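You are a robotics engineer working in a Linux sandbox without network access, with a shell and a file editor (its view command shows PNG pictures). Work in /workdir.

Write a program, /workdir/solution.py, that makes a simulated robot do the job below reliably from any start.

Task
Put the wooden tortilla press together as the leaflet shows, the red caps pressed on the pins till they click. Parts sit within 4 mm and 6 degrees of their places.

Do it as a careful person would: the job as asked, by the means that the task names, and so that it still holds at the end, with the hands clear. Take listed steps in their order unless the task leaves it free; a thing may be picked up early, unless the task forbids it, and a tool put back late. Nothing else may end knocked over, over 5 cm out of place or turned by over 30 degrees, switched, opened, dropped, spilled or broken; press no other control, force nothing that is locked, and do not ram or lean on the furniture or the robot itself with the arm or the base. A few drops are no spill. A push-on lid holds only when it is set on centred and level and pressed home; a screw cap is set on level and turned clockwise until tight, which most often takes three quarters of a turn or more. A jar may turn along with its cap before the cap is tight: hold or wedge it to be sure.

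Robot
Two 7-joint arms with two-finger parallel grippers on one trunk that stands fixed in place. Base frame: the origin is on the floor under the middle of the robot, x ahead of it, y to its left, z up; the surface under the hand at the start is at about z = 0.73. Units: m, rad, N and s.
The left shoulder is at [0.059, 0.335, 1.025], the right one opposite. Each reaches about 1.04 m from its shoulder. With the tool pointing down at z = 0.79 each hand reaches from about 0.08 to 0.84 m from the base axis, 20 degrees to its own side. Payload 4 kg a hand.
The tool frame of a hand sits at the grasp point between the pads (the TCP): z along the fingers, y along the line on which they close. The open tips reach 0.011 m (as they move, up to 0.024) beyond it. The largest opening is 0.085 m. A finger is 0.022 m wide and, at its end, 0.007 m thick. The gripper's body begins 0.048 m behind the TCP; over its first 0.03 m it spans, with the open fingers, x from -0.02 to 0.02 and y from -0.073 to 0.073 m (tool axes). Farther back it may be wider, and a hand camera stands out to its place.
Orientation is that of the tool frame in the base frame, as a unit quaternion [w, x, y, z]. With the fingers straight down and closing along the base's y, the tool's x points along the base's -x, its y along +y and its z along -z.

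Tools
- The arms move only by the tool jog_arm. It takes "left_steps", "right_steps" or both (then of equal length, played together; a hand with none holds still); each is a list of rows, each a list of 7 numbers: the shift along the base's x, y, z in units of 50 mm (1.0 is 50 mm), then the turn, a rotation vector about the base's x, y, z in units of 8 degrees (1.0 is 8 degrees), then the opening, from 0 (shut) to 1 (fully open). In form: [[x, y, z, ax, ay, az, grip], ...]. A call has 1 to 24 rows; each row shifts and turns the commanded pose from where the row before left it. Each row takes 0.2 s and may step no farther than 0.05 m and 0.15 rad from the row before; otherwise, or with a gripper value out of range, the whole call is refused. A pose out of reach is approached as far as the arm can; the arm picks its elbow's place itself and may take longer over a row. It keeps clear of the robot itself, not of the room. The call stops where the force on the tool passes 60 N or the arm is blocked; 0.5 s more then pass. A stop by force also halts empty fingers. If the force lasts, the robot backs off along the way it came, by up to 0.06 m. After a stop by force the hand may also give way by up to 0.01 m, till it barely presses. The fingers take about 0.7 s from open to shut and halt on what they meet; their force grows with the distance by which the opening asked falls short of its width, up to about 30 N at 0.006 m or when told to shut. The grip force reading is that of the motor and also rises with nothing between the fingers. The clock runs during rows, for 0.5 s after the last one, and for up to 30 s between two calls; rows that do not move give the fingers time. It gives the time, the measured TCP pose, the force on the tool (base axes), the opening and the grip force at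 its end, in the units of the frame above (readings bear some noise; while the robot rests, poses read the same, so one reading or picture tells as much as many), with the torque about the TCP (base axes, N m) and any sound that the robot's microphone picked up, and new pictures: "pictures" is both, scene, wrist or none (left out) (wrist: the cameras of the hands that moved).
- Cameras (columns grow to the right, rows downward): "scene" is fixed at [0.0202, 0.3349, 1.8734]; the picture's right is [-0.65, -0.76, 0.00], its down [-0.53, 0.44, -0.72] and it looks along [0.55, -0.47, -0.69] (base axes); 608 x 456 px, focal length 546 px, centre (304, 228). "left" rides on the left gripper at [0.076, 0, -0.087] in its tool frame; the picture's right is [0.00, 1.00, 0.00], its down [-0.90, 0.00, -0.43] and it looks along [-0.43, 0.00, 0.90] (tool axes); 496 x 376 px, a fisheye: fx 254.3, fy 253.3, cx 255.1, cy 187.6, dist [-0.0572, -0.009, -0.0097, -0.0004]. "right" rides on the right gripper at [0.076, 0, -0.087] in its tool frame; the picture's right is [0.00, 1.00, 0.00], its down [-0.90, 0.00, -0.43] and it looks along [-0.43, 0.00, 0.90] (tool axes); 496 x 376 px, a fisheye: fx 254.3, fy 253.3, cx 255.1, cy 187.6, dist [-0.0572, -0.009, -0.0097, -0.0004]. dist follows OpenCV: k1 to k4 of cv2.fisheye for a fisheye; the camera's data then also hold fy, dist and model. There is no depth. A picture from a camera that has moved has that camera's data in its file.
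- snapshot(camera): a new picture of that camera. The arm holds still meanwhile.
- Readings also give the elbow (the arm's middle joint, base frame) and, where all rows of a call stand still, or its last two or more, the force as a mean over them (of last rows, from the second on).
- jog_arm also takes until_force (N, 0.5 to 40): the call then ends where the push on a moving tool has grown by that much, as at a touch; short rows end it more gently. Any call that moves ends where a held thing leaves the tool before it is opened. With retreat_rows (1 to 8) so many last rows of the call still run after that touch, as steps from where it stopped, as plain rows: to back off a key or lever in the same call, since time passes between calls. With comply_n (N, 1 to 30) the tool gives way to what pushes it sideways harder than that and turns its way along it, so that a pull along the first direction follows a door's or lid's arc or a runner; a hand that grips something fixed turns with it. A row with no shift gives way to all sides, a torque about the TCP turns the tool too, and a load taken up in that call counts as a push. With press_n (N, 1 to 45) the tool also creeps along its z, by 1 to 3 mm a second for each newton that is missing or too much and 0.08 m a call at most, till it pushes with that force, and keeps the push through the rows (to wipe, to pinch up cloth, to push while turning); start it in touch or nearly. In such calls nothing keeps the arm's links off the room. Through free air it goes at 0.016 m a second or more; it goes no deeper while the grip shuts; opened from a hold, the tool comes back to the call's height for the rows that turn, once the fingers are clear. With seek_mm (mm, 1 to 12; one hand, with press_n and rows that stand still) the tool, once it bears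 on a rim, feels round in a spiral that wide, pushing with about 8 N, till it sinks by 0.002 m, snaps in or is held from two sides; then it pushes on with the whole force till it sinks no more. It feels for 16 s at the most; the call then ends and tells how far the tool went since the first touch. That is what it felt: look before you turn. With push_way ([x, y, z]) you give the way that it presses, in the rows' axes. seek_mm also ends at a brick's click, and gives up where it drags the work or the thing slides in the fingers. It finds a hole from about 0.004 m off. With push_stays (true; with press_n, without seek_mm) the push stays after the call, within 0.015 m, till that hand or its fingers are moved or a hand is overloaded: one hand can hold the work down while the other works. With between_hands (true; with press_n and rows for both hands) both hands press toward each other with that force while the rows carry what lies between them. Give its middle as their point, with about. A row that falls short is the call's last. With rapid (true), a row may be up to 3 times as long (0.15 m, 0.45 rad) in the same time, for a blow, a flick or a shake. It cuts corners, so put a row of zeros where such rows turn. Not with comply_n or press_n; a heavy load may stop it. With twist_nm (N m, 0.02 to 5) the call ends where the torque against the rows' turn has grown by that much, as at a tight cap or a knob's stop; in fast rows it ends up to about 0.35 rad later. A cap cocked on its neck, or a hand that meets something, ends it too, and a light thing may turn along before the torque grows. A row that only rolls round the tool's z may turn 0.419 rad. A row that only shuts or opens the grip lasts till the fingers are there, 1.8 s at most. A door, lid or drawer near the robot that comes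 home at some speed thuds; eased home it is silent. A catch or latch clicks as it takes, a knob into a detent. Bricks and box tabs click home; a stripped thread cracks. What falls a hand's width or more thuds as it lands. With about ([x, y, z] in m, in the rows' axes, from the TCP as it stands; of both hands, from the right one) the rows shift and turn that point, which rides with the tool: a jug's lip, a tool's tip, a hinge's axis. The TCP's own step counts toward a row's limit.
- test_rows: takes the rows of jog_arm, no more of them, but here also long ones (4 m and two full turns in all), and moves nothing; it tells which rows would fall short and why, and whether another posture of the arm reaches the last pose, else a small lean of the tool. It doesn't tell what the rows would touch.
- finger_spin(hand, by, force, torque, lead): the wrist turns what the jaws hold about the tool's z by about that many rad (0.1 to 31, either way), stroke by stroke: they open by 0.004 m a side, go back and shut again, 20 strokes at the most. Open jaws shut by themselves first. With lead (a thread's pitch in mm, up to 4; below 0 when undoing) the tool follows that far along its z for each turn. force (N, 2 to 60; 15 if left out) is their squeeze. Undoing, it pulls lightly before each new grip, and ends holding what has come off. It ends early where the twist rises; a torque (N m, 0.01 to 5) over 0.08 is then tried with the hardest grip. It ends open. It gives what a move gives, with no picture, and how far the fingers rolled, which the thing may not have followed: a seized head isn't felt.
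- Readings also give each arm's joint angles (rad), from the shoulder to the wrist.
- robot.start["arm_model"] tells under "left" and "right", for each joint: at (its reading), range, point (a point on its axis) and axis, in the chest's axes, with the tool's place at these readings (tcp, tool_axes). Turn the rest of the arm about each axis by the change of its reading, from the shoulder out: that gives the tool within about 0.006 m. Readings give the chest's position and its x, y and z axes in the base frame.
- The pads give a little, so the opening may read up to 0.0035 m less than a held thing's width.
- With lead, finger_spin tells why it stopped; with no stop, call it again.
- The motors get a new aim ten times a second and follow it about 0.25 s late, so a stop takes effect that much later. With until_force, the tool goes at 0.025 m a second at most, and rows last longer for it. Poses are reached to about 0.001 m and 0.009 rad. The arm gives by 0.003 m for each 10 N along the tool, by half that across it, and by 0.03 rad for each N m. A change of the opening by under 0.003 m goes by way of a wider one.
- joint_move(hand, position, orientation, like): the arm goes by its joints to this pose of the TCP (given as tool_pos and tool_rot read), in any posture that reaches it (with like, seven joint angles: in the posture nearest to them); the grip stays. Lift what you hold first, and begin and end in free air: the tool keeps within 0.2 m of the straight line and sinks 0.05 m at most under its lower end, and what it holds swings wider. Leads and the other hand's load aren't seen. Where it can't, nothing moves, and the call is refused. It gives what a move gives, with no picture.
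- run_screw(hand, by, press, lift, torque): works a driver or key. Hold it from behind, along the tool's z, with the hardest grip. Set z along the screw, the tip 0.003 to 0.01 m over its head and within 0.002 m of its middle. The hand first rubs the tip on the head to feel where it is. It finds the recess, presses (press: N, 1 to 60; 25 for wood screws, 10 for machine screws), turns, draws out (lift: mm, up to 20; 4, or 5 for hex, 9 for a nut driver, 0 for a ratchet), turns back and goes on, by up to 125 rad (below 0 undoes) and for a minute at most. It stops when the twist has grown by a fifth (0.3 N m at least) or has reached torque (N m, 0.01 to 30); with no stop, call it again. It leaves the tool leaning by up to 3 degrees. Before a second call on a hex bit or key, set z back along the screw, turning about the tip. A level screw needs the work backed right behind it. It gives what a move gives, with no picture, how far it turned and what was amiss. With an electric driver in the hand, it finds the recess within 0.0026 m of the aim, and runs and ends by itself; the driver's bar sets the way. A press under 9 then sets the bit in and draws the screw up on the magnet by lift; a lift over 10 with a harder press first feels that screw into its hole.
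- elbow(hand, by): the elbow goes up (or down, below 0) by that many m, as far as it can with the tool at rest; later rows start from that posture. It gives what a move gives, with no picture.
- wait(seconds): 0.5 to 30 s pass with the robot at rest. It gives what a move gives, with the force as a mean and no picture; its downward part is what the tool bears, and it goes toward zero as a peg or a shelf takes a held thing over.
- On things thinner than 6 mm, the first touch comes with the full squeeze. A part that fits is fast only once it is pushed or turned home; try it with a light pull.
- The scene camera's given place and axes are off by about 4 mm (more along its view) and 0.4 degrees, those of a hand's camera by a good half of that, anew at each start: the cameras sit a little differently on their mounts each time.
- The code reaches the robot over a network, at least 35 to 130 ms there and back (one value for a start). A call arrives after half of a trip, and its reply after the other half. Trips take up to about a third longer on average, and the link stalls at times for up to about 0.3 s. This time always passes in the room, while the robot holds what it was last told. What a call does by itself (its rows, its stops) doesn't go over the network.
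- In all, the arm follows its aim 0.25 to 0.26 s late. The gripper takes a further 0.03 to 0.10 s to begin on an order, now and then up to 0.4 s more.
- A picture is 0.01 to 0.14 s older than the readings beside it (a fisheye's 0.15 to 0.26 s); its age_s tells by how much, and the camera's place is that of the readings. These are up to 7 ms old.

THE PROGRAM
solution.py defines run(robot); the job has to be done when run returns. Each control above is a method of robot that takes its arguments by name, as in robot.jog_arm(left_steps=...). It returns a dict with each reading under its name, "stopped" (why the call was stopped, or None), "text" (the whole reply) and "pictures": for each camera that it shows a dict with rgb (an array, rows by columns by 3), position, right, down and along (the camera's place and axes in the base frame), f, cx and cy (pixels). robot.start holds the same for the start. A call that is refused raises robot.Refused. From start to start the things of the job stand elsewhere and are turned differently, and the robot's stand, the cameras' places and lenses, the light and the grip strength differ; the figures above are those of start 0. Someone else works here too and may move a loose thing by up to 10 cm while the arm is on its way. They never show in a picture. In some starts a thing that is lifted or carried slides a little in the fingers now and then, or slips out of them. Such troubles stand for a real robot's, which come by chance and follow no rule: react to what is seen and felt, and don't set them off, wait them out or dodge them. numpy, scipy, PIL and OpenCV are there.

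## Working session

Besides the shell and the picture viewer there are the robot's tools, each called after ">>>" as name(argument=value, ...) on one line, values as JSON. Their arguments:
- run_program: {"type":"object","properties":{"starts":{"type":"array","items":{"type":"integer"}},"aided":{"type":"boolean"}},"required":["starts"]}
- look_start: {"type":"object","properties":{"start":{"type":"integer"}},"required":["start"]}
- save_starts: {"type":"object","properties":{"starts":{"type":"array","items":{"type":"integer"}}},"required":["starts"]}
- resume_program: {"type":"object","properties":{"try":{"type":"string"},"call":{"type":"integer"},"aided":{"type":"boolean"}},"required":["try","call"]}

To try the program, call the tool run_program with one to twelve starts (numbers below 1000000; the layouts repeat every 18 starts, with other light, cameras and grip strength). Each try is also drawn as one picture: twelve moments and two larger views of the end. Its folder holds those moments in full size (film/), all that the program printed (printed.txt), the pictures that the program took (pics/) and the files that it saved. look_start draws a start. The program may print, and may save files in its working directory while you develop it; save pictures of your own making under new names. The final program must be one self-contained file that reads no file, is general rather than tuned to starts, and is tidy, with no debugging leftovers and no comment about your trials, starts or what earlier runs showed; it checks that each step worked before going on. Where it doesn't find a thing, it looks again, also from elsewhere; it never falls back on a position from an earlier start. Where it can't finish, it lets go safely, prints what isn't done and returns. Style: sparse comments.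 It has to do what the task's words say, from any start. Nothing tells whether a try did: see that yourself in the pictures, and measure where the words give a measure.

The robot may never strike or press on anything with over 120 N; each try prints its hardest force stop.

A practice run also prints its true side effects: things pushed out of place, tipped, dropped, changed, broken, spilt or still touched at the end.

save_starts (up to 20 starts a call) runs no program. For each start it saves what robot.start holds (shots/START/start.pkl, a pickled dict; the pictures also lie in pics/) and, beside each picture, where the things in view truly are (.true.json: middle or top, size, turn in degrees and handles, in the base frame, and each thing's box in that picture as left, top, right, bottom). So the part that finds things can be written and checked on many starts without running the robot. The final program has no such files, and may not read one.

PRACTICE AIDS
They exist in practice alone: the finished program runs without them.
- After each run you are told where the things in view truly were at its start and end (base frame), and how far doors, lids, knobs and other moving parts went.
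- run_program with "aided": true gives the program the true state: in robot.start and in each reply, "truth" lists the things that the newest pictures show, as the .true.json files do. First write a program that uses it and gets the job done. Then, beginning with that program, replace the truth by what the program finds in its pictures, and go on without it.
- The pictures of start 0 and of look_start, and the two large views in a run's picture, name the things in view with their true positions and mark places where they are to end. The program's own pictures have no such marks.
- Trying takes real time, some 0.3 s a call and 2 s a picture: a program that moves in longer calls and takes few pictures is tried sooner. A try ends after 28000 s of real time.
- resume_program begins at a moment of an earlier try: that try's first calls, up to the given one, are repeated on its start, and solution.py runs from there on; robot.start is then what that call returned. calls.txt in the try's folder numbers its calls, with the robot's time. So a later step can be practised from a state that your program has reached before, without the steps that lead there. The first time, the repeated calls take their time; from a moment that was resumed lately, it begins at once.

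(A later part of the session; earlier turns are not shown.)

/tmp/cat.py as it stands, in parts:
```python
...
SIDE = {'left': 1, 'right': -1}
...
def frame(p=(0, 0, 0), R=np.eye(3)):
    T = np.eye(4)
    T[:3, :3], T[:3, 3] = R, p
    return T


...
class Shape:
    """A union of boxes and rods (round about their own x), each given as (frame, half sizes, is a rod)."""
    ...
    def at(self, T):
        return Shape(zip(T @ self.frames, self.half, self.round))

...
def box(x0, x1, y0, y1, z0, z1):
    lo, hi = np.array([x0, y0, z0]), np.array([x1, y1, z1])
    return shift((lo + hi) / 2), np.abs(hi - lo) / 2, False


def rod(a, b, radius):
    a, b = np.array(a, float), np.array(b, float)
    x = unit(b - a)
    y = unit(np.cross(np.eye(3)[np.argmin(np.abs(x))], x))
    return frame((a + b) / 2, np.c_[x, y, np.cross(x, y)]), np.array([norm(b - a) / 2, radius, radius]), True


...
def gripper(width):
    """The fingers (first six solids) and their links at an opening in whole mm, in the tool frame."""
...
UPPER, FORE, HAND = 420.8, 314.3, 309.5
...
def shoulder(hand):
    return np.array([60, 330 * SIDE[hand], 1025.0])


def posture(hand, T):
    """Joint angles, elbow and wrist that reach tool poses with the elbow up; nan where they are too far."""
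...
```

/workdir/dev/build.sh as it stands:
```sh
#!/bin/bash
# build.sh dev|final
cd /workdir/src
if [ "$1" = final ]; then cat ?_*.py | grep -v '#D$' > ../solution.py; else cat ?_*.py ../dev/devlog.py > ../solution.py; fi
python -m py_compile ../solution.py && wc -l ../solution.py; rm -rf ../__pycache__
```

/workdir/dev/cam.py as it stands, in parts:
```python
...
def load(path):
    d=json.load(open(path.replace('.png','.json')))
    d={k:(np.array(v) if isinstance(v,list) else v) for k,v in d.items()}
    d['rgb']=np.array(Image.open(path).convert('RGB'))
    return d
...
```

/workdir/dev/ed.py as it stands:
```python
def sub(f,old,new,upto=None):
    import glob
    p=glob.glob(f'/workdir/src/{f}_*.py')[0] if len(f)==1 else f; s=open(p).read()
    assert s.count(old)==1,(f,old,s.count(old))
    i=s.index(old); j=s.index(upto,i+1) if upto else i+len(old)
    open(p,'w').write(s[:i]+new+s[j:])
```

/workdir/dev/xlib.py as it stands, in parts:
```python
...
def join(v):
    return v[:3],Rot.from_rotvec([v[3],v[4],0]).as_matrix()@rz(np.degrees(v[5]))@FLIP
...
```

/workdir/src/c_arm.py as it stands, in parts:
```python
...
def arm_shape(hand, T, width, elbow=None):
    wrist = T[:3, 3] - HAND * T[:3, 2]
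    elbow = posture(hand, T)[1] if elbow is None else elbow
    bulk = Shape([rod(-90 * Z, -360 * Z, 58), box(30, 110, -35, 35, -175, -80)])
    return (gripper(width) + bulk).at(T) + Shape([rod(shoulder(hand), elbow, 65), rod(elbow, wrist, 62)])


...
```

```bash
cd /workdir; cat src/b_see.py
```

```text
# ---------------------------------------------------------------- seeing

def ramp(v, zero, one):
    return np.clip((v - zero) / (one - zero), 0, 1)


class View:
    """A hand camera's picture with its colour and edge maps. mounts[hand] is the camera in the tool frame."""

    def __init__(self, picture, hand, tool, mounts, fingers):
        self.lens, self.hand, self.tool, self.mounts, self.fingers = picture, hand, tool, mounts, fingers
        rgb = cv2.GaussianBlur(picture['rgb'].astype(np.float32), (0, 0), 0.6) + 2
        light = rgb.mean(2)
        grey = (np.ptp(rgb, axis=2) < 0.25 * light) & (light > 60)
        grey[0, 0] = True
        rgb /= np.median(rgb[grey & (light >= np.percentile(light[grey], 70))], 0)
        r, g, b = rgb.transpose(2, 0, 1)
        self.features = {'plain': 200 * np.dstack([rgb.mean(2), 1.5 * (r - g), g - b])}
        self.features['matt'] = matt = self.features['plain'].copy()
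        matt[..., 0] = cv2.morphologyEx(matt[..., 0], cv2.MORPH_OPEN, cv2.getStructuringElement(cv2.MORPH_ELLIPSE, (5, 5)))
        self.colours = self.classify(np.log(rgb.mean(2)), np.log(r / g), np.log(g / b))
        rows, cols = np.indices(light.shape)
        self.inside = np.hypot(cols - picture['cx'], rows - picture['cy']) < 0.93 * picture['f']
        self.inside[:4] = self.inside[-4:] = self.inside[:, :4] = self.inside[:, -4:] = False
        self.open = self.inside & ~self.outline(fingers, 3)
        self.edge_gaps = {finish: self.chamfer(f) for finish, f in self.features.items()}

    @staticmethod
    def classify(light, red, yellow):
        brown = ramp(red, 0.10, 0.18) * ramp(red, 0.65, 0.52)
        pale = ramp(yellow - 0.85 * red, -0.06, 0.03)
        grey = ramp(red, 0.18, 0.10)
        level = np.clip(255 + 100 * (light - 0.3), 0, 255).astype(np.uint8)
        relief = cv2.GaussianBlur(np.abs(level - cv2.medianBlur(level, 41).astype(np.float32)), (0, 0), 1)
        return {'wood': brown * pale, 'dark': brown * (1 - pale) * ramp(light, -0.6, -0.8),
                'black': grey * ramp(light, -0.85, -1.1), 'red': ramp(red, 0.5, 0.65),
                'steel': grey * ramp(light, -1.2, -0.9) * ramp(relief, 3, 12)}

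    @staticmethod
    def chamfer(features):
        """Distance to the nearest edge, for eight directions of the edge's normal."""
        gx, gy = (cv2.Sobel(features, cv2.CV_32F, *d) for d in ((1, 0), (0, 1)))
        xx, yy, xy = (gx * gx).sum(2), (gy * gy).sum(2), (gx * gy).sum(2)
        way, size = 0.5 * np.arctan2(2 * xy, xx - yy), np.sqrt(xx + yy)
        edge = cv2.Canny((size * np.cos(way)).astype(np.int16), (size * np.sin(way)).astype(np.int16),
                         20, 36, L2gradient=True) > 0
        return np.stack([cv2.distanceTransform(
            (~(edge & (np.cos(2 * (way - k * np.pi / 8)) > 0.72))).astype(np.uint8), cv2.DIST_L2, 3) for k in range(8)])

    @property
    def pose(self):
        return self.tool @ self.mounts[self.hand]

    @property
    def eye(self):
        return self.pose[:3, 3]

    def bend(self, theta):
        return theta * np.polyval(np.r_[self.lens['dist'][::-1], 1], theta * theta)

    def project(self, P):
        T, c = self.pose, self.lens
        Q = (P - T[:3, 3]) @ T[:3, :3]
        r = np.hypot(Q[..., 0], Q[..., 1]) + 1e-9
        scale = self.bend(np.minimum(np.arctan2(r, Q[..., 2]), 1.3)) / r
        return Q[..., :2] * scale[..., None] * (c['f'], c['fy']) + (c['cx'], c['cy'])

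    def rays(self, uv):
        c = self.lens
        q = (uv - (c['cx'], c['cy'])) / (c['f'], c['fy'])
        table = np.linspace(0, 1.3, 200)
        theta = np.interp(norm(q, axis=1), self.bend(table), table)
        return np.c_[unit(q) * np.sin(theta)[:, None], np.cos(theta)] @ self.pose[:3, :3].T

    def pixels(self, uv):
        rows, cols = self.inside.shape
        return (np.clip(uv[..., 1] + 0.5, 0, rows - 1).astype(int), np.clip(uv[..., 0] + 0.5, 0, cols - 1).astype(int))

    def outline(self, shape, grow):
        mask = np.zeros(self.inside.shape, np.uint8)
        for P in shape.skins(20):
            P = P[unit(P - self.eye) @ self.pose[:3, 2] > 0.25]
            if len(P):
                cv2.fillConvexPoly(mask, cv2.convexHull(self.project(P).round().astype(np.int32)), 1)
        return cv2.dilate(mask, np.ones((2 * grow + 1,) * 2, np.uint8)) > 0

    def evidence(self, colour, known):
        """For each pixel, how much it speaks for (+) or against (-) a further thing of that colour."""
        mine = self.colours[colour]
        cover = np.max([m for c, m in self.colours.items() if c != 'steel'], 0)
        gain = np.ones_like(mine)
        for model, T in known:
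            if model.colour == colour or {model.colour, colour} == {'wood', 'dark'}:
                gain[self.outline(model.shape.at(T), 2)] = 0.25 if model.colour == colour else 0.7
        return (mine * gain - (1 - mine) * (1 - 0.7 * cover)) * self.open

    def glints(self, T, others):
        """For the places in view along a pin's shaft, whether a bright line runs between darker flanks."""
        P = apply(T, np.outer(np.arange(6, 70, 4), X))
        P = P[self.open[self.pixels(self.project(P))] & ~others.hides(P, self.eye)]
        across = unit(np.cross(T[:3, 0], P - self.eye))
        cut = self.features['plain'][self.pixels(self.project(P + np.multiply.outer(np.linspace(-3.6, 3.6, 15), across)))][..., 0]
        flanks = np.maximum(np.minimum.accumulate(cut), np.minimum.accumulate(cut[::-1])[::-1])
        return ramp((cut / flanks).max(0), 1.05, 1.25)

    def visible(self, model, T, others):
        """Edge points of a part at T that this view shows, in the part's frame, with their image normals."""
        rows = model.edges(T, self.eye)
        P, along = apply(T, rows[:, :3]), rows[:, 3:] @ T[:3, :3].T
        uv = self.project(P)
        d = self.project(P + 0.5 * along) - uv
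        normal = unit(d)[:, ::-1] * (-1, 1)
        keep = self.inside[self.pixels(uv)] & (norm(d, axis=1) * norm(P - self.eye, axis=1) > 45)
        screen = self.fingers + others
        side = unit(np.cross(along, P - self.eye))
        for offset in (-1.2, 1.2):
            if keep.any():
                keep[keep] = ~screen.hides((P + offset * side + 2 * unit(self.eye - P))[keep], self.eye)
        return rows[keep, :3], normal[keep]

    @staticmethod
    def nearest_edges(features, uv, normal, reach):
        """Offset along each normal to the likeliest edge, and that edge's strength."""
        t = np.arange(-reach - 1, reach + 1.01, 0.5)
        q = (uv[:, None] + t[:, None] * normal[:, None]).astype(np.float32)
        v = cv2.remap(features, q[..., 0], q[..., 1], cv2.INTER_CUBIC)
        g, t = norm(v[:, 2:] - v[:, :-2], axis=2), t[1:-1]
        peak = (g[:, 1:-1] >= g[:, 2:]) & (g[:, 1:-1] > g[:, :-2])
        k = np.argmax(peak * np.sqrt(g[:, 1:-1]) * np.exp(-0.5 * (t[1:-1] / reach) ** 2), 1) + 1
        i = np.arange(len(k))
        a, b, c = g[i, k - 1], g[i, k], g[i, k + 1]
        return t[k] + np.clip(0.25 * (a - c) / (a - 2 * b + c - 1e-6), -0.5, 0.5), b * peak[i, k - 1]

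    def constraints(self, model, T, others, reach):
        """Edge points in the world, their misfits in px, the misfits' gradients and weights."""
        P, normal = self.visible(model, T, others)
        if not len(P):
            return P, np.zeros(0), P, np.zeros(0)
        P = apply(T, P)
        uv = self.project(P)
        offset, strength = self.nearest_edges(self.features[model.finish], uv, normal, reach)
        slope = np.stack([((self.project(P + 0.1 * e) - uv) * normal).sum(1) * 10 for e in np.eye(3)], 1)
        return P, offset, slope, ramp(strength, 2.5, 14)


def jacobian(P, slope, F):
    """Change of the misfits with a twist in the axes of F and about its origin."""
    return np.c_[slope @ F[:3, :3], np.radians(np.cross(P - F[:3, 3], slope) @ F[:3, :3])]


def robust_step(J, offset, weight, reach, sigma, drift):
    step = np.zeros(J.shape[1])
    for _ in range(6):
        w = weight / (1 + ((offset - J @ step) / max(0.4, reach / 4)) ** 2)
        step = np.linalg.solve(J.T * w @ J + np.diag(sigma ** -2.0), J.T @ (w * offset) - drift / sigma ** 2)
    return step


class Fit:
    """A part's pose refined on the edges in some views. sigma says how far it may stray, in the given axes.
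    Each view may also be off by a small shift of its own, mostly along its line of sight."""

    def __init__(self, model, T, views, others, sigma, axes=None):
        self.model, self.views, self.others, self.sigma = model, views, others, np.array(sigma, float)
        self.F = frame(apply(T, model.middle)) if axes is None else axes
        self.first, self.drift = T, np.zeros(6 + 3 * len(views))
        self.sights = [rod(v.eye, self.F[:3, 3], 0)[0][:3, :3] for v in views]
        doubts = np.outer([0.15 + 0.0025 * norm(v.eye - self.F[:3, 3]) for v in views], (4, 1, 1))
        self.sweep()
        for reach in (3, 2, 1.5):
            rows = []
            for k, v in enumerate(views):
                P, offset, slope, weight = v.constraints(model, self.shift(k) @ self.pose, others, reach)
                J = np.zeros((len(P), len(self.drift)))
                J[:, :6], J[:, 6 + 3 * k:9 + 3 * k] = jacobian(P, slope, self.F), slope @ self.sights[k]
                rows.append((J, offset, weight))
            self.drift += robust_step(*map(np.concatenate, zip(*rows)), reach, np.r_[sigma, doubts.ravel()], self.drift)
        self.rate()

    @property
    def pose(self):
        return self.moved(self.drift[:6])

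    def shift(self, k):
        return shift(self.sights[k] @ self.drift[6 + 3 * k:9 + 3 * k])

    def moved(self, v):
        return self.F @ twist(v) @ inv(self.F) @ self.first

    def sweep(self):
        """Random search that needs no point-to-edge pairing, so that grain and glints do not mislead it."""
        seen = []
        for v in self.views:
            P, normal = v.visible(self.model, self.first, self.others)
            pick = rng.permutation(len(P))[:140]
            seen.append((v, P[pick], np.round(np.arctan2(*normal[pick].T[::-1]) * 8 / np.pi).astype(int) % 8))
        spread, best = np.diag(self.sigma ** 2), np.zeros((1, 6))
        for blur in (4, 3, 2, 1.5, 1.2):
            tries = np.r_[best, best[rng.integers(len(best), size=250)] + rng.multivariate_normal(np.zeros(6), spread, 250)]
            poses = self.moved(tries)
            score = -0.3 * ((tries / self.sigma) ** 2).sum(1)
            for v, P, bins in seen:
                gaps = v.edge_gaps[self.model.finish][(bins, *v.pixels(v.project(apply(poses, P))))]
                score += np.exp(-0.5 * (gaps / blur) ** 2).sum(1)
            best = tries[np.argsort(-score)[:12]]
            spread = 0.5 * np.cov(best.T) + 0.1 * spread
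        self.drift[:6] = best[0]

    def rate(self):
        """The share of the edges in view that the pictures confirm: in all, in each view, and in the
        direction that is worst off; and the share of the part that shows its colour."""
        hits, ways, shades = [], [], []
        for k, v in enumerate(self.views):
            T = self.shift(k) @ self.pose
            _, offset, slope, weight = v.constraints(self.model, T, self.others, 1.5)
            hits.append(weight ** 0.5 * ramp(np.abs(offset), 1.3, 0.7))
            ways.append(unit(slope)[:, :2])
            P = apply(T, self.model.filling)
            at = v.pixels(v.project(P))
            shades.append(v.glints(T, self.others) if self.model.colour == 'steel' else
                          v.colours[self.model.colour][at][v.open[at] & ~self.others.hides(P, v.eye)])
        self.each = [h.sum() / (len(h) + 2) for h in hits]
        hits, ways, shades = map(np.concatenate, (hits, ways, shades))
        self.count, self.edges = len(hits), hits.sum() / (len(hits) + 5)
        self.worst = eigvalsh(ways.T * hits @ ways + 0.5 * np.eye(2), ways.T @ ways + np.eye(2))[0]
        self.colour = (shades.sum() + 1) / (len(shades) + 2)
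        if self.model.colour == 'steel':
            self.colour = 0.5 + 0.4 * self.colour  # from many sides a pin shows no glint at all
        self.score = self.edges + 0.4 * self.colour


def mouth_first(T, views):
    """A cap's pose, turned end for end if the views show its hole at the other end."""
    circle = 7.5 * np.array([(0, np.cos(a), np.sin(a)) for a in np.arange(8) * np.pi / 4])
    vote = 0
    for v in views:
        for x, sign in ((0.3, 1), (23.7, -1)):
            P = apply(T, np.r_[0.2 * circle, circle] + x * X)
            facing, at = -sign * T[:3, 0] @ unit(v.eye - P[0]), v.pixels(v.project(P))
            if facing > 0.3 and v.open[at].all():
                red = v.lens['rgb'][at][:, 0] + 3.0
                vote += sign * facing * (0.75 - min(np.median(red[:8]) / np.median(red[8:]), 1))
    return T if vote >= 0 else T @ shift(24 * X) @ turn(Z, 180)


# The ways a part can lie: its tilt, and the height of its origin over what it lies on.
LYING = {'base': [(np.eye(4), 0)], 'lid': [(np.eye(4), 0)],
         'lever': [(np.eye(4), 20), (turn(Y, 1.5), 16), (turn(X, 90), 14)],
         'saddle': [(np.eye(4), 10)] * 3 + [(turn(X, 90), 14), (turn(Y, 90), 28)],
         'pin': [(np.eye(4), 20), (turn(Y, 5.5), 10)],
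         'cap': [(np.eye(4), 20), (np.eye(4), 11), (turn(Y, 90), 24), (turn(Y, -90), 0)]}


def distinct(model, poses, count, gap):
    marks = apply(poses, model.middle + np.outer((-1, 1), X) * np.ptp(model.skin[:, 0]) / 2)
    kept, alive = [], np.ones(len(poses), bool)
    while alive.any() and len(kept) < count:
        kept.append(alive.argmax())
        alive &= norm(marks - marks[kept[-1]], axis=2).max(1) > gap
    return poses[kept]


def probes(kind, bare):
    """Points that should show the part's colour (+) and points that should not (-)."""
    model = MODELS[kind]
    circle = np.array([(np.cos(a), np.sin(a), 0) for a in np.arange(12) * np.pi / 6])
    if kind == 'base':
        off = 45 * circle[:12 * bare] + 28 * Z
    else:
        size = np.ptp(model.skin, axis=0)
        off = (model.skin.min(0) + size / 2) + circle / np.abs(circle).max(1, keepdims=True) * (size / 2 + 20)
    return np.r_[model.filling, off], np.r_[np.ones(len(model.filling)), -np.ones(len(off))]


def guesses(kind, views, known, floor, within, rise, bare=True):
    """Poses at which a part would cover pixels of its colour in all views, the best first."""
    model, (points, signs) = MODELS[kind], probes(kind, bare)
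    maps = [cv2.GaussianBlur(v.evidence(model.colour, known), (0, 0), 1.3) for v in views]
    size = np.ptp(model.skin[:, 0])
    seeds = []
    for v, m in zip(views, maps):
        spots = np.argwhere(m > 0.2)
        if not len(spots):
            continue
        n = 60000 // len(views)
        way = v.rays(spots[rng.integers(len(spots), size=n), ::-1].astype(float))
        mode = rng.integers(len(LYING[kind]), size=n)
        tilts, heights = (np.array(a)[mode] for a in zip(*LYING[kind]))
        raised = rng.uniform(size=n) * (rng.uniform(size=n) < 0.6) * (rise > 0)
        spin, lean = np.zeros((2, n, 6))
        spin[:, 5], lean[:, 3:5] = rng.uniform(0, 360, n), rng.normal(0, 12, (n, 2)) * (raised > 0)[:, None]
        T = twist(lean) @ twist(spin) @ tilts
        anchor = np.einsum('nij,nj->ni', T[:, :3, :3], model.filling[rng.integers(len(model.filling), size=n)])
        far = (floor + heights + raised * rise + anchor[:, 2] - v.eye[2]) / np.minimum(way[:, 2], -0.05)
        T[:, :3, 3] = v.eye + way * far[:, None] - anchor
        seeds.append(T[within(apply(T, model.middle[None])[:, 0])][:20000 // len(views)])
    if not sum(map(len, seeds)):
        return []

    def score(poses, every=1):
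        P = apply(poses, points[::every]).astype(np.float32)
        return sum(m[v.pixels(v.project(P))] @ signs[::every] for v, m in zip(views, maps))

    poses = np.concatenate(seeds)
    poses = poses[np.argsort(-score(poses, 3))[:2000]]
    poses = distinct(model, poses[np.argsort(-score(poses))], 24, size / 4)
    step = np.r_[[size / 30 + 2] * 2, 4, 1.5, 1.5, 5] * ((1, 1, 1.5, 3, 3, 1) if rise else 1)
    for k in range(7):
        centres = twist(np.c_[apply(poses, model.middle[None])[:, 0], np.zeros((len(poses), 3))])[:, None]
        moves = rng.normal(size=(len(poses), 50, 6)) * step * 0.75 ** k
        moves[:, 0] = 0
        tries = centres @ twist(moves.reshape(-1, 6)).reshape(len(poses), 50, 4, 4) @ inv(centres) @ poses[:, None]
        scores = score(tries.reshape(-1, 4, 4)).reshape(len(poses), 50)
        poses, scores = tries[np.arange(len(poses)), scores.argmax(1)], scores.max(1)
    return distinct(model, poses[np.argsort(-scores)], 14 if kind == 'pin' or rise else 6, size / 8)


def calibrate(views, T, others, mounts, nominal):
    """Refines the base's pose together with how both cameras sit on their hands."""
    model, hands = MODELS['base'], list(mounts)
    sigma = np.r_[[30] * 3, [10] * 3, ([2, 2, 3] + [0.3] * 3) * 2]
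    for reach in (7, 5, 3, 2, 1.5, 1.5):
        F, rows = frame(apply(T, model.middle)), []
        for v in views:
            P, offset, slope, weight = v.constraints(model, T, others, reach)
            J = np.zeros((len(P), 18))
            k = 6 + 6 * hands.index(v.hand)
            J[:, :6], J[:, k:k + 6] = jacobian(P, slope, F), -jacobian(P, slope, v.pose)
            rows.append((J, offset, weight))
        drift = np.r_[np.zeros(6), np.concatenate([untwist(inv(nominal[h]) @ mounts[h]) for h in hands])]
        step = robust_step(*map(np.concatenate, zip(*rows)), reach, sigma, drift)
        T = F @ twist(step[:6]) @ inv(F) @ T
        for h, v in zip(hands, step[6:].reshape(2, 6)):
            mounts[h] = mounts[h] @ twist(v)
    return T
```

```bash
cd /workdir; cat > /tmp/e.py <<'EOF'
exec(open('/workdir/dev/ed.py').read())
sub('c', """    wrist = T[:3, 3] - HAND * T[:3, 2]
    elbow = posture(hand, T)[1] if elbow is None else elbow
    bulk = Shape([rod(-90 * Z, -360 * Z, 58), box(30, 110, -35, 35, -175, -80)])
    return (gripper(width) + bulk).at(T) + Shape([rod(shoulder(hand), elbow, 65), rod(elbow, wrist, 62)])
""", """    \"\"\"The room an arm takes; more of it where the elbow's place is only foreseen.\"\"\"
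    wrist = T[:3, 3] - HAND * T[:3, 2]
    elbow, radius = (posture(hand, T)[1], 85) if elbow is None else (elbow, 65)
    bulk = Shape([rod(-90 * Z, -360 * Z, 58), box(30, 110, -35, 35, -175, -80)])
    return (gripper(width) + bulk).at(T) + Shape([rod(shoulder(hand), elbow, radius), rod(elbow, wrist, radius - 3)])
""")
EOF
python /tmp/e.py; cat dev/ed.py; grep -n "arm_shape" src/*.py; cat dev/dryall.sh; awk 'length>120' src/*.py | grep -v '#D$' | wc -l; awk 'length>130' src/*.py | grep -v '#D$' | wc -l
```

```text
def sub(f,old,new,upto=None):
    import glob
    p=glob.glob(f'/workdir/src/{f}_*.py')[0] if len(f)==1 else f; s=open(p).read()
    assert s.count(old)==1,(f,old,s.count(old))
    i=s.index(old); j=s.index(upto,i+1) if upto else i+len(old)
    open(p,'w').write(s[:i]+new+s[j:])
src/c_arm.py:48:def arm_shape(hand, T, width, elbow=None):
src/c_arm.py:110:        return arm_shape(hand, self.pose(hand), self.width(hand), self.elbow(hand))
src/e_run.py:123:        return sum((arm_shape(hand, T @ tool, 35) + MODELS[kind].shape.at(T) for T in poses), Shape())
src/f_run.py:87:            keep_off += arm_shape(hand, self.at[name] @ plan.pick @ plan.grasp.tool, 45)
src/f_run.py:104:            arm, load = arm_shape(hand, tool, plan.grasp.width), apply(inv(tool) @ T, model.skin)
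cd /workdir; export OMP_NUM_THREADS=1; (python dev/dry.py 0 1 2 3 4 5 6 7 8 > /tmp/a1 2>&1 & python dev/dry.py 9 10 11 12 13 14 15 16 17 > /tmp/a2 2>&1; wait); cat /tmp/a1 /tmp/a2 | sed -E 's/<[^>]*SHOW>/SHOW/g; s/<[^>]*> //g; s/ @/@/' | cut -c1-330
22
2
```

```bash
cd /workdir; cat > /tmp/g.py <<'EOF'
import sys, pickle, numpy as np
src = ''.join(l for f in ('a_geo','b_see','c_arm','d_job') for l in open(f'/workdir/src/{f}.py') if not l.rstrip().endswith('#D'))
exec(src)
import glob
d = glob.glob('/workdir/*/032_start213') + glob.glob('/workdir/032_start213')
f = open(d[0] + '/rec.pkl', 'rb')
recs = []
try:
    while True: recs.append(pickle.load(f))
except EOFError: pass
def pose(r, h):
    w, x, y, z = r[h + '_tool_rot']
    return frame(1000 * np.array(r[h + '_tool_pos']), Rotation.from_quat([x, y, z, w]).as_matrix())
for k in (304, 305, 306):
    r = recs[k][2]
    out = {}
    for h in SIDE:
        T = pose(r, h); e = 1000*np.array(r[h+'_elbow']); w = T[:3,3]-HAND*T[:3,2]
        out[h] = (T, e, w)
        print(k, h, 'tcp', T[:3,3].round(), 'wrist', w.round(), 'elbow', e.round(), 'model', posture(h, T)[1].round(), r[h+'_wrist_force'])
    segs = lambda h: {'upper': (shoulder(h), out[h][1]), 'fore': (out[h][1], out[h][2]), 'hand': (out[h][2], out[h][0][:3,3])}
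    for a, (p, q) in segs('left').items():
        for b, (u, v) in segs('right').items():
            D = norm(np.linspace(p, q, 40)[:, None] - np.linspace(u, v, 40), axis=2).min()
            if D < 220: print('   left', a, 'right', b, round(D))
print(recs[306][2]['text'])
EOF
python /tmp/g.py
```

```text
304 left tcp [350. 192. 872.] wrist [ 221.   64. 1123.] elbow [ 179.  195. 1406.] model [ 151.  179. 1407.] [-0.6, -0.7, -0.4]
304 right tcp [621.  63. 902.] wrist [ 605.  -19. 1200.] elbow [ 325. -130. 1283.] model [ 344. -168. 1290.] [-0.8, -0.1, -0.7]
305 left tcp [350. 192. 872.] wrist [ 221.   64. 1123.] elbow [ 179.  195. 1406.] model [ 151.  179. 1407.] [0.0, 0.6, -0.3]
305 right tcp [548. 248. 903.] wrist [ 520.  194. 1207.] elbow [ 296.  -26. 1194.] model [ 313.  -42. 1198.] [-0.3, -1.0, -0.5]
   left fore right upper 135
   left fore right fore 135
   left hand right upper 136
   left hand right fore 136
   left hand right hand 209
306 left tcp [350. 192. 872.] wrist [ 221.   64. 1123.] elbow [ 179.  195. 1406.] model [ 151.  179. 1407.] [-0.2, 0.5, 0.7]
306 right tcp [549. 249. 862.] wrist [ 522.  195. 1166.] elbow [ 292.  -22. 1187.] model [ 315.  -40. 1192.] [-0.4, -0.3, 0.0]
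   left fore right upper 128
   left fore right fore 127
   left hand right upper 128
   left hand right fore 128
   left hand right hand 204
time: 618.3
left_tool_pos: [0.3499, 0.1915, 0.8725]
left_tool_rot: [0.308, -0.672, 0.673, -0.001]
left_wrist_force: [-0.2, 0.5, 0.7]
left_wrist_torque: [-0.02, 0.01, -0.01]
left_grip_width: 0.0
left_grasp_force: 13.0
left_joint angles: [0.876, 0.443, -0.19, 2.26, 0.937, 0.899, -0.255]
left_elbow: [0.1793, 0.1946, 1.4061]
right_tool_pos: [0.5494, 0.2487, 0.8621]
right_tool_rot: [0.093, -0.701, 0.707, 0.03]
right_wrist_force: [-0.4, -0.3, 0.0]
right_wrist_torque: [-0.04, 0.0, -0.03]
right_grip_width: 0.0215
right_grasp_force: 24.7
right_joint angles: [0.941, 1.166, 0.431, 0.51, -0.466, 1.323, -2.302]
right_elbow: [0.2925, -0.0219, 1.187]
right joints allow a turn about the tool's z of: [0.0, -5.585]
chest position: [0.0001, 0.0, 1.0248]
chest axes: [[1.0, 0.0, 0.0], [0.0, 1.0, 0.0], [0.0, 0.0, 1.0]]
stops so far: 1
stopped in row 13 (left hand): the arm was blocked (arm near the other arm); the commanded pose is now the measured one
```

```bash
cd /workdir; cat > /tmp/e.py <<'EOF'
exec(open('/workdir/dev/ed.py').read())
sub('c', "(posture(hand, T)[1], 85) if elbow is None else (elbow, 65)", "(posture(hand, T)[1], 85) if elbow is None else (elbow, 72)")
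sub('c', "rod(elbow, wrist, radius - 3)", "rod(elbow, wrist, radius)")
EOF
python /tmp/e.py; bash dev/build.sh dev; time bash dev/dryall.sh
```

```text
1867 ../solution.py
0 cpu 17 calls 197 [1.26 2.14 1.64 2.92] survey@55 lid@101 pin 1@173 cap 1@236 saddle@282 lever@337 pin 2@396 cap 2@477
1 cpu 20 calls 224 [1.21 2.4  1.75 2.92] survey@47 lid@105 pin 1@189 cap 1@267 saddle@335 lever@401 pin 2@496 cap 2@575
2 cpu 29 calls 214 [1.14 2.49 1.78 2.79] survey@45 lid@96 pin 1@174 cap 1@236 saddle@308 lever@370 pin 2@451 cap 2@529
3 cpu 26 calls 224 [1.23 2.1  1.62 2.89] survey@47 lid@103 pin 1@213 cap 1@278 saddle@332 lever@406 pin 2@472 cap 2@545
4 cpu 20 calls 215 [1.29 2.5  1.68 2.83] survey@77 lid@134 pin 1@193 cap 1@257 saddle@318 lever@368 pin 2@430 cap 2@516
5 cpu 26 calls 199 [1.27 2.25 1.82 2.89] survey@46 lid@99 pin 1@192 cap 1@260 saddle@311 lever@355 pin 2@418 cap 2@490
6 cpu 21 calls 210 [1.29 2.22 1.81 2.83] survey@47 lid@99 SHOW pin 1@182 cap 1@268 saddle@322 lever@376 pin 2@451 cap 2@530
7 cpu 19 calls 222 [1.31 2.41 1.61 2.92] survey@48 lid@105 pin 1@222 cap 1@290 saddle@334 lever@398 pin 2@467 cap 2@553
8 cpu 19 calls 228 [1.29 2.09 1.57 2.84] survey@48 relay lid  lid@142 SHOW pin 1@221 cap 1@286 saddle@344 lever@413 pin 2@475 cap 2@554
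9 cpu 15 calls 212 [1.29 2.05 1.56 2.96] survey@65 lid@118 SHOW pin 1@191 cap 1@251 saddle@306 lever@358 pin 2@413 cap 2@503
10 cpu 22 calls 216 [1.17 2.22 1.76 3.09] survey@44 lid@110 pin 1@202 cap 1@270 saddle@336 lever@387 pin 2@466 cap 2@537
11 cpu 24 calls 236 [1.32 2.06 1.63 3.  ] survey@45 lid@105 pin 1@196 cap 1@274 saddle@325 lever@395 pin 2@491 cap 2@562
12 cpu 18 calls 205 [1.23 2.41 1.62 2.89] survey@46 lid@106 pin 1@164 cap 1@223 saddle@265 lever@339 pin 2@404 cap 2@495
13 cpu 21 calls 223 [1.27 2.27 1.67 2.85] survey@46 lid@92 pin 1@158 cap 1@227 saddle@295 TROUBLE lever the left hand has no clear way attempt/pick/travel[[566.0, 184.0, 827.0, 24.0, -42.0, -144.0], [378.0, -55.0, 899.0, 47.0, 27.0, -56.0]] lever@391 pin 2@453 cap 2@535
14 cpu 63 calls 234 [1.26 2.47 1.77 3.07] survey@52 lid@104 pin 1@186 cap 1@273 saddle@314 lever@421 pin 2@500 cap 2@620
15 cpu 27 calls 221 [1.18 2.48 1.79 3.03] survey@45 lid@104 pin 1@226 cap 1@294 saddle@360 lever@413 pin 2@474 cap 2@563
16 cpu 20 calls 211 [1.3  2.47 1.67 2.89] survey@48 lid@103 SHOW pin 1@171 cap 1@248 saddle@302 lever@360 pin 2@436 cap 2@518
17 cpu 21 calls 198 [1.2  2.29 1.85 2.85] survey@46 lid@90 pin 1@172 cap 1@244 saddle@296 lever@361 pin 2@423 cap 2@492
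real	3m51.748s
user	7m6.305s
sys	0m0.285s
```

```bash
cd /workdir; grep -n '.\{121,\}' src/*.py | grep -v '#D$'; python -m pyflakes --version 2>/dev/null; python -m pycodestyle --version 2>/dev/null
```

```text
src/b_see.py:20:        matt[..., 0] = cv2.morphologyEx(matt[..., 0], cv2.MORPH_OPEN, cv2.getStructuringElement(cv2.MORPH_ELLIPSE, (5, 5)))
src/b_see.py:102:        cut = self.features['plain'][self.pixels(self.project(P + np.multiply.outer(np.linspace(-3.6, 3.6, 15), across)))][..., 0]
src/b_see.py:199:            tries = np.r_[best, best[rng.integers(len(best), size=250)] + rng.multivariate_normal(np.zeros(6), spread, 250)]
src/c_arm.py:35:    fine = (0.4 < elbow) & (elbow < 2.3) & (0.35 < wrist) & (wrist < 1.92) & (roll < 2.85) & (twisted < 1.9) & (lean < 68)
src/c_arm.py:45:    return np.concatenate(balls + [[(0, 0, -z, 48) for z in range(120, 340, 30)], [(72, 0, -105, 32), (55, 0, -140, 38)]])
src/c_arm.py:124:            self.now = self.robot.jog_arm(**{hand + '_steps': [[*map(float, row), self.grip[hand] / 85] for row in rows]},
src/c_arm.py:140:        rows = [np.r_[(B - A)[:3, 3] / 50, untwist(B @ inv(A))[3:] / 8] for A, B in zip([self.aim[hand]] + poses, poses)]
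src/d_job.py:18:         'pin': Shape(cradle(-22.5, -17.5, 11.5, 15.5, -4) + cradle(4.5, 12.5, 4.5, 8.5, -1) + cradle(54, 62, 4.5, 8.5, -1))}
src/d_job.py:138:        for stray, back, rise, long_way in itertools.product((0, 45), (0, 130, 260), (0, 20, 40, 65, 95, 130, 180, 250), (False, True)):
src/d_job.py:183:    def face(self, points, distance, hands=SIDE, wish=None, screen=Shape(), keep_off=Shape(), sights=SIGHTS[:1], hidden=1):
src/d_job.py:191:                     + norm(poses[:, :3, 3] - self.arms.aim[hand][:3, 3], axis=1) / 600 + (wish(backs, poses) if wish else 0))
src/d_job.py:237:        rivals = [] if name in self.joined else [self.fit(name, fit.views, fit.pose @ S) for S in LOOKALIKES.get(name, ())]
src/d_job.py:257:        poses = [T for up in {0, rise} for T in guesses(kind_of(name), views, known, self.floor, within, up, 'lid' not in self.joined)]
src/e_run.py:35:            found += [Grasp(cost + (180 - side) / 250 + abs(x - 112) / 25, fingers_at(x - 10 * s, corner - 9, pitch, side), 27)
src/e_run.py:93:                rooms = [min(4, *(self.room(hand, backed(tool, by), width + gap, part) for by in (0, 8, 20, 45))) for gap in gaps]
src/e_run.py:155:            options.append((grasp.cost + sum(strain(hand, T @ SYMMETRIES[kind] @ grasp.tool).min() for T in ends), hand, grasp))
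src/e_run.py:181:        poses[:, :3, 3] = skin[skin[:, 2] > skin[:, 2].max() - 3].mean(0) - np.einsum('nij,nj->ni', TURNS[:, :3, :3], lowest)
src/e_run.py:200:                costs = grasp.cost + cost + later + strain(hand, spots @ tipping(name, grasp) @ rolls @ grasp.tool).min(0)
src/e_run.py:203:            if (plan.cost < np.inf and self.can_pick(plan.hand, name, spot @ tipping(name, plan.grasp), plan.grasp)[1] is not None
src/f_run.py:107:                    self.face(apply(T, near_joint), 0.8 * LOOK_FROM[kind_of(name)], [helper], wish, self.parts(name) + arm,
src/f_run.py:269:            return -4 < out < PIN_GAPS[-1] + 4 and norm((inv(self.seat(name)) @ self.at[name])[1:3, 3]) < 4.5 and turned < 8
src/f_run.py:299:        if self.held != name and name in self.at and self.misfit(name)[1] < 12 and self.seated(name, self.look_at(name)):
```

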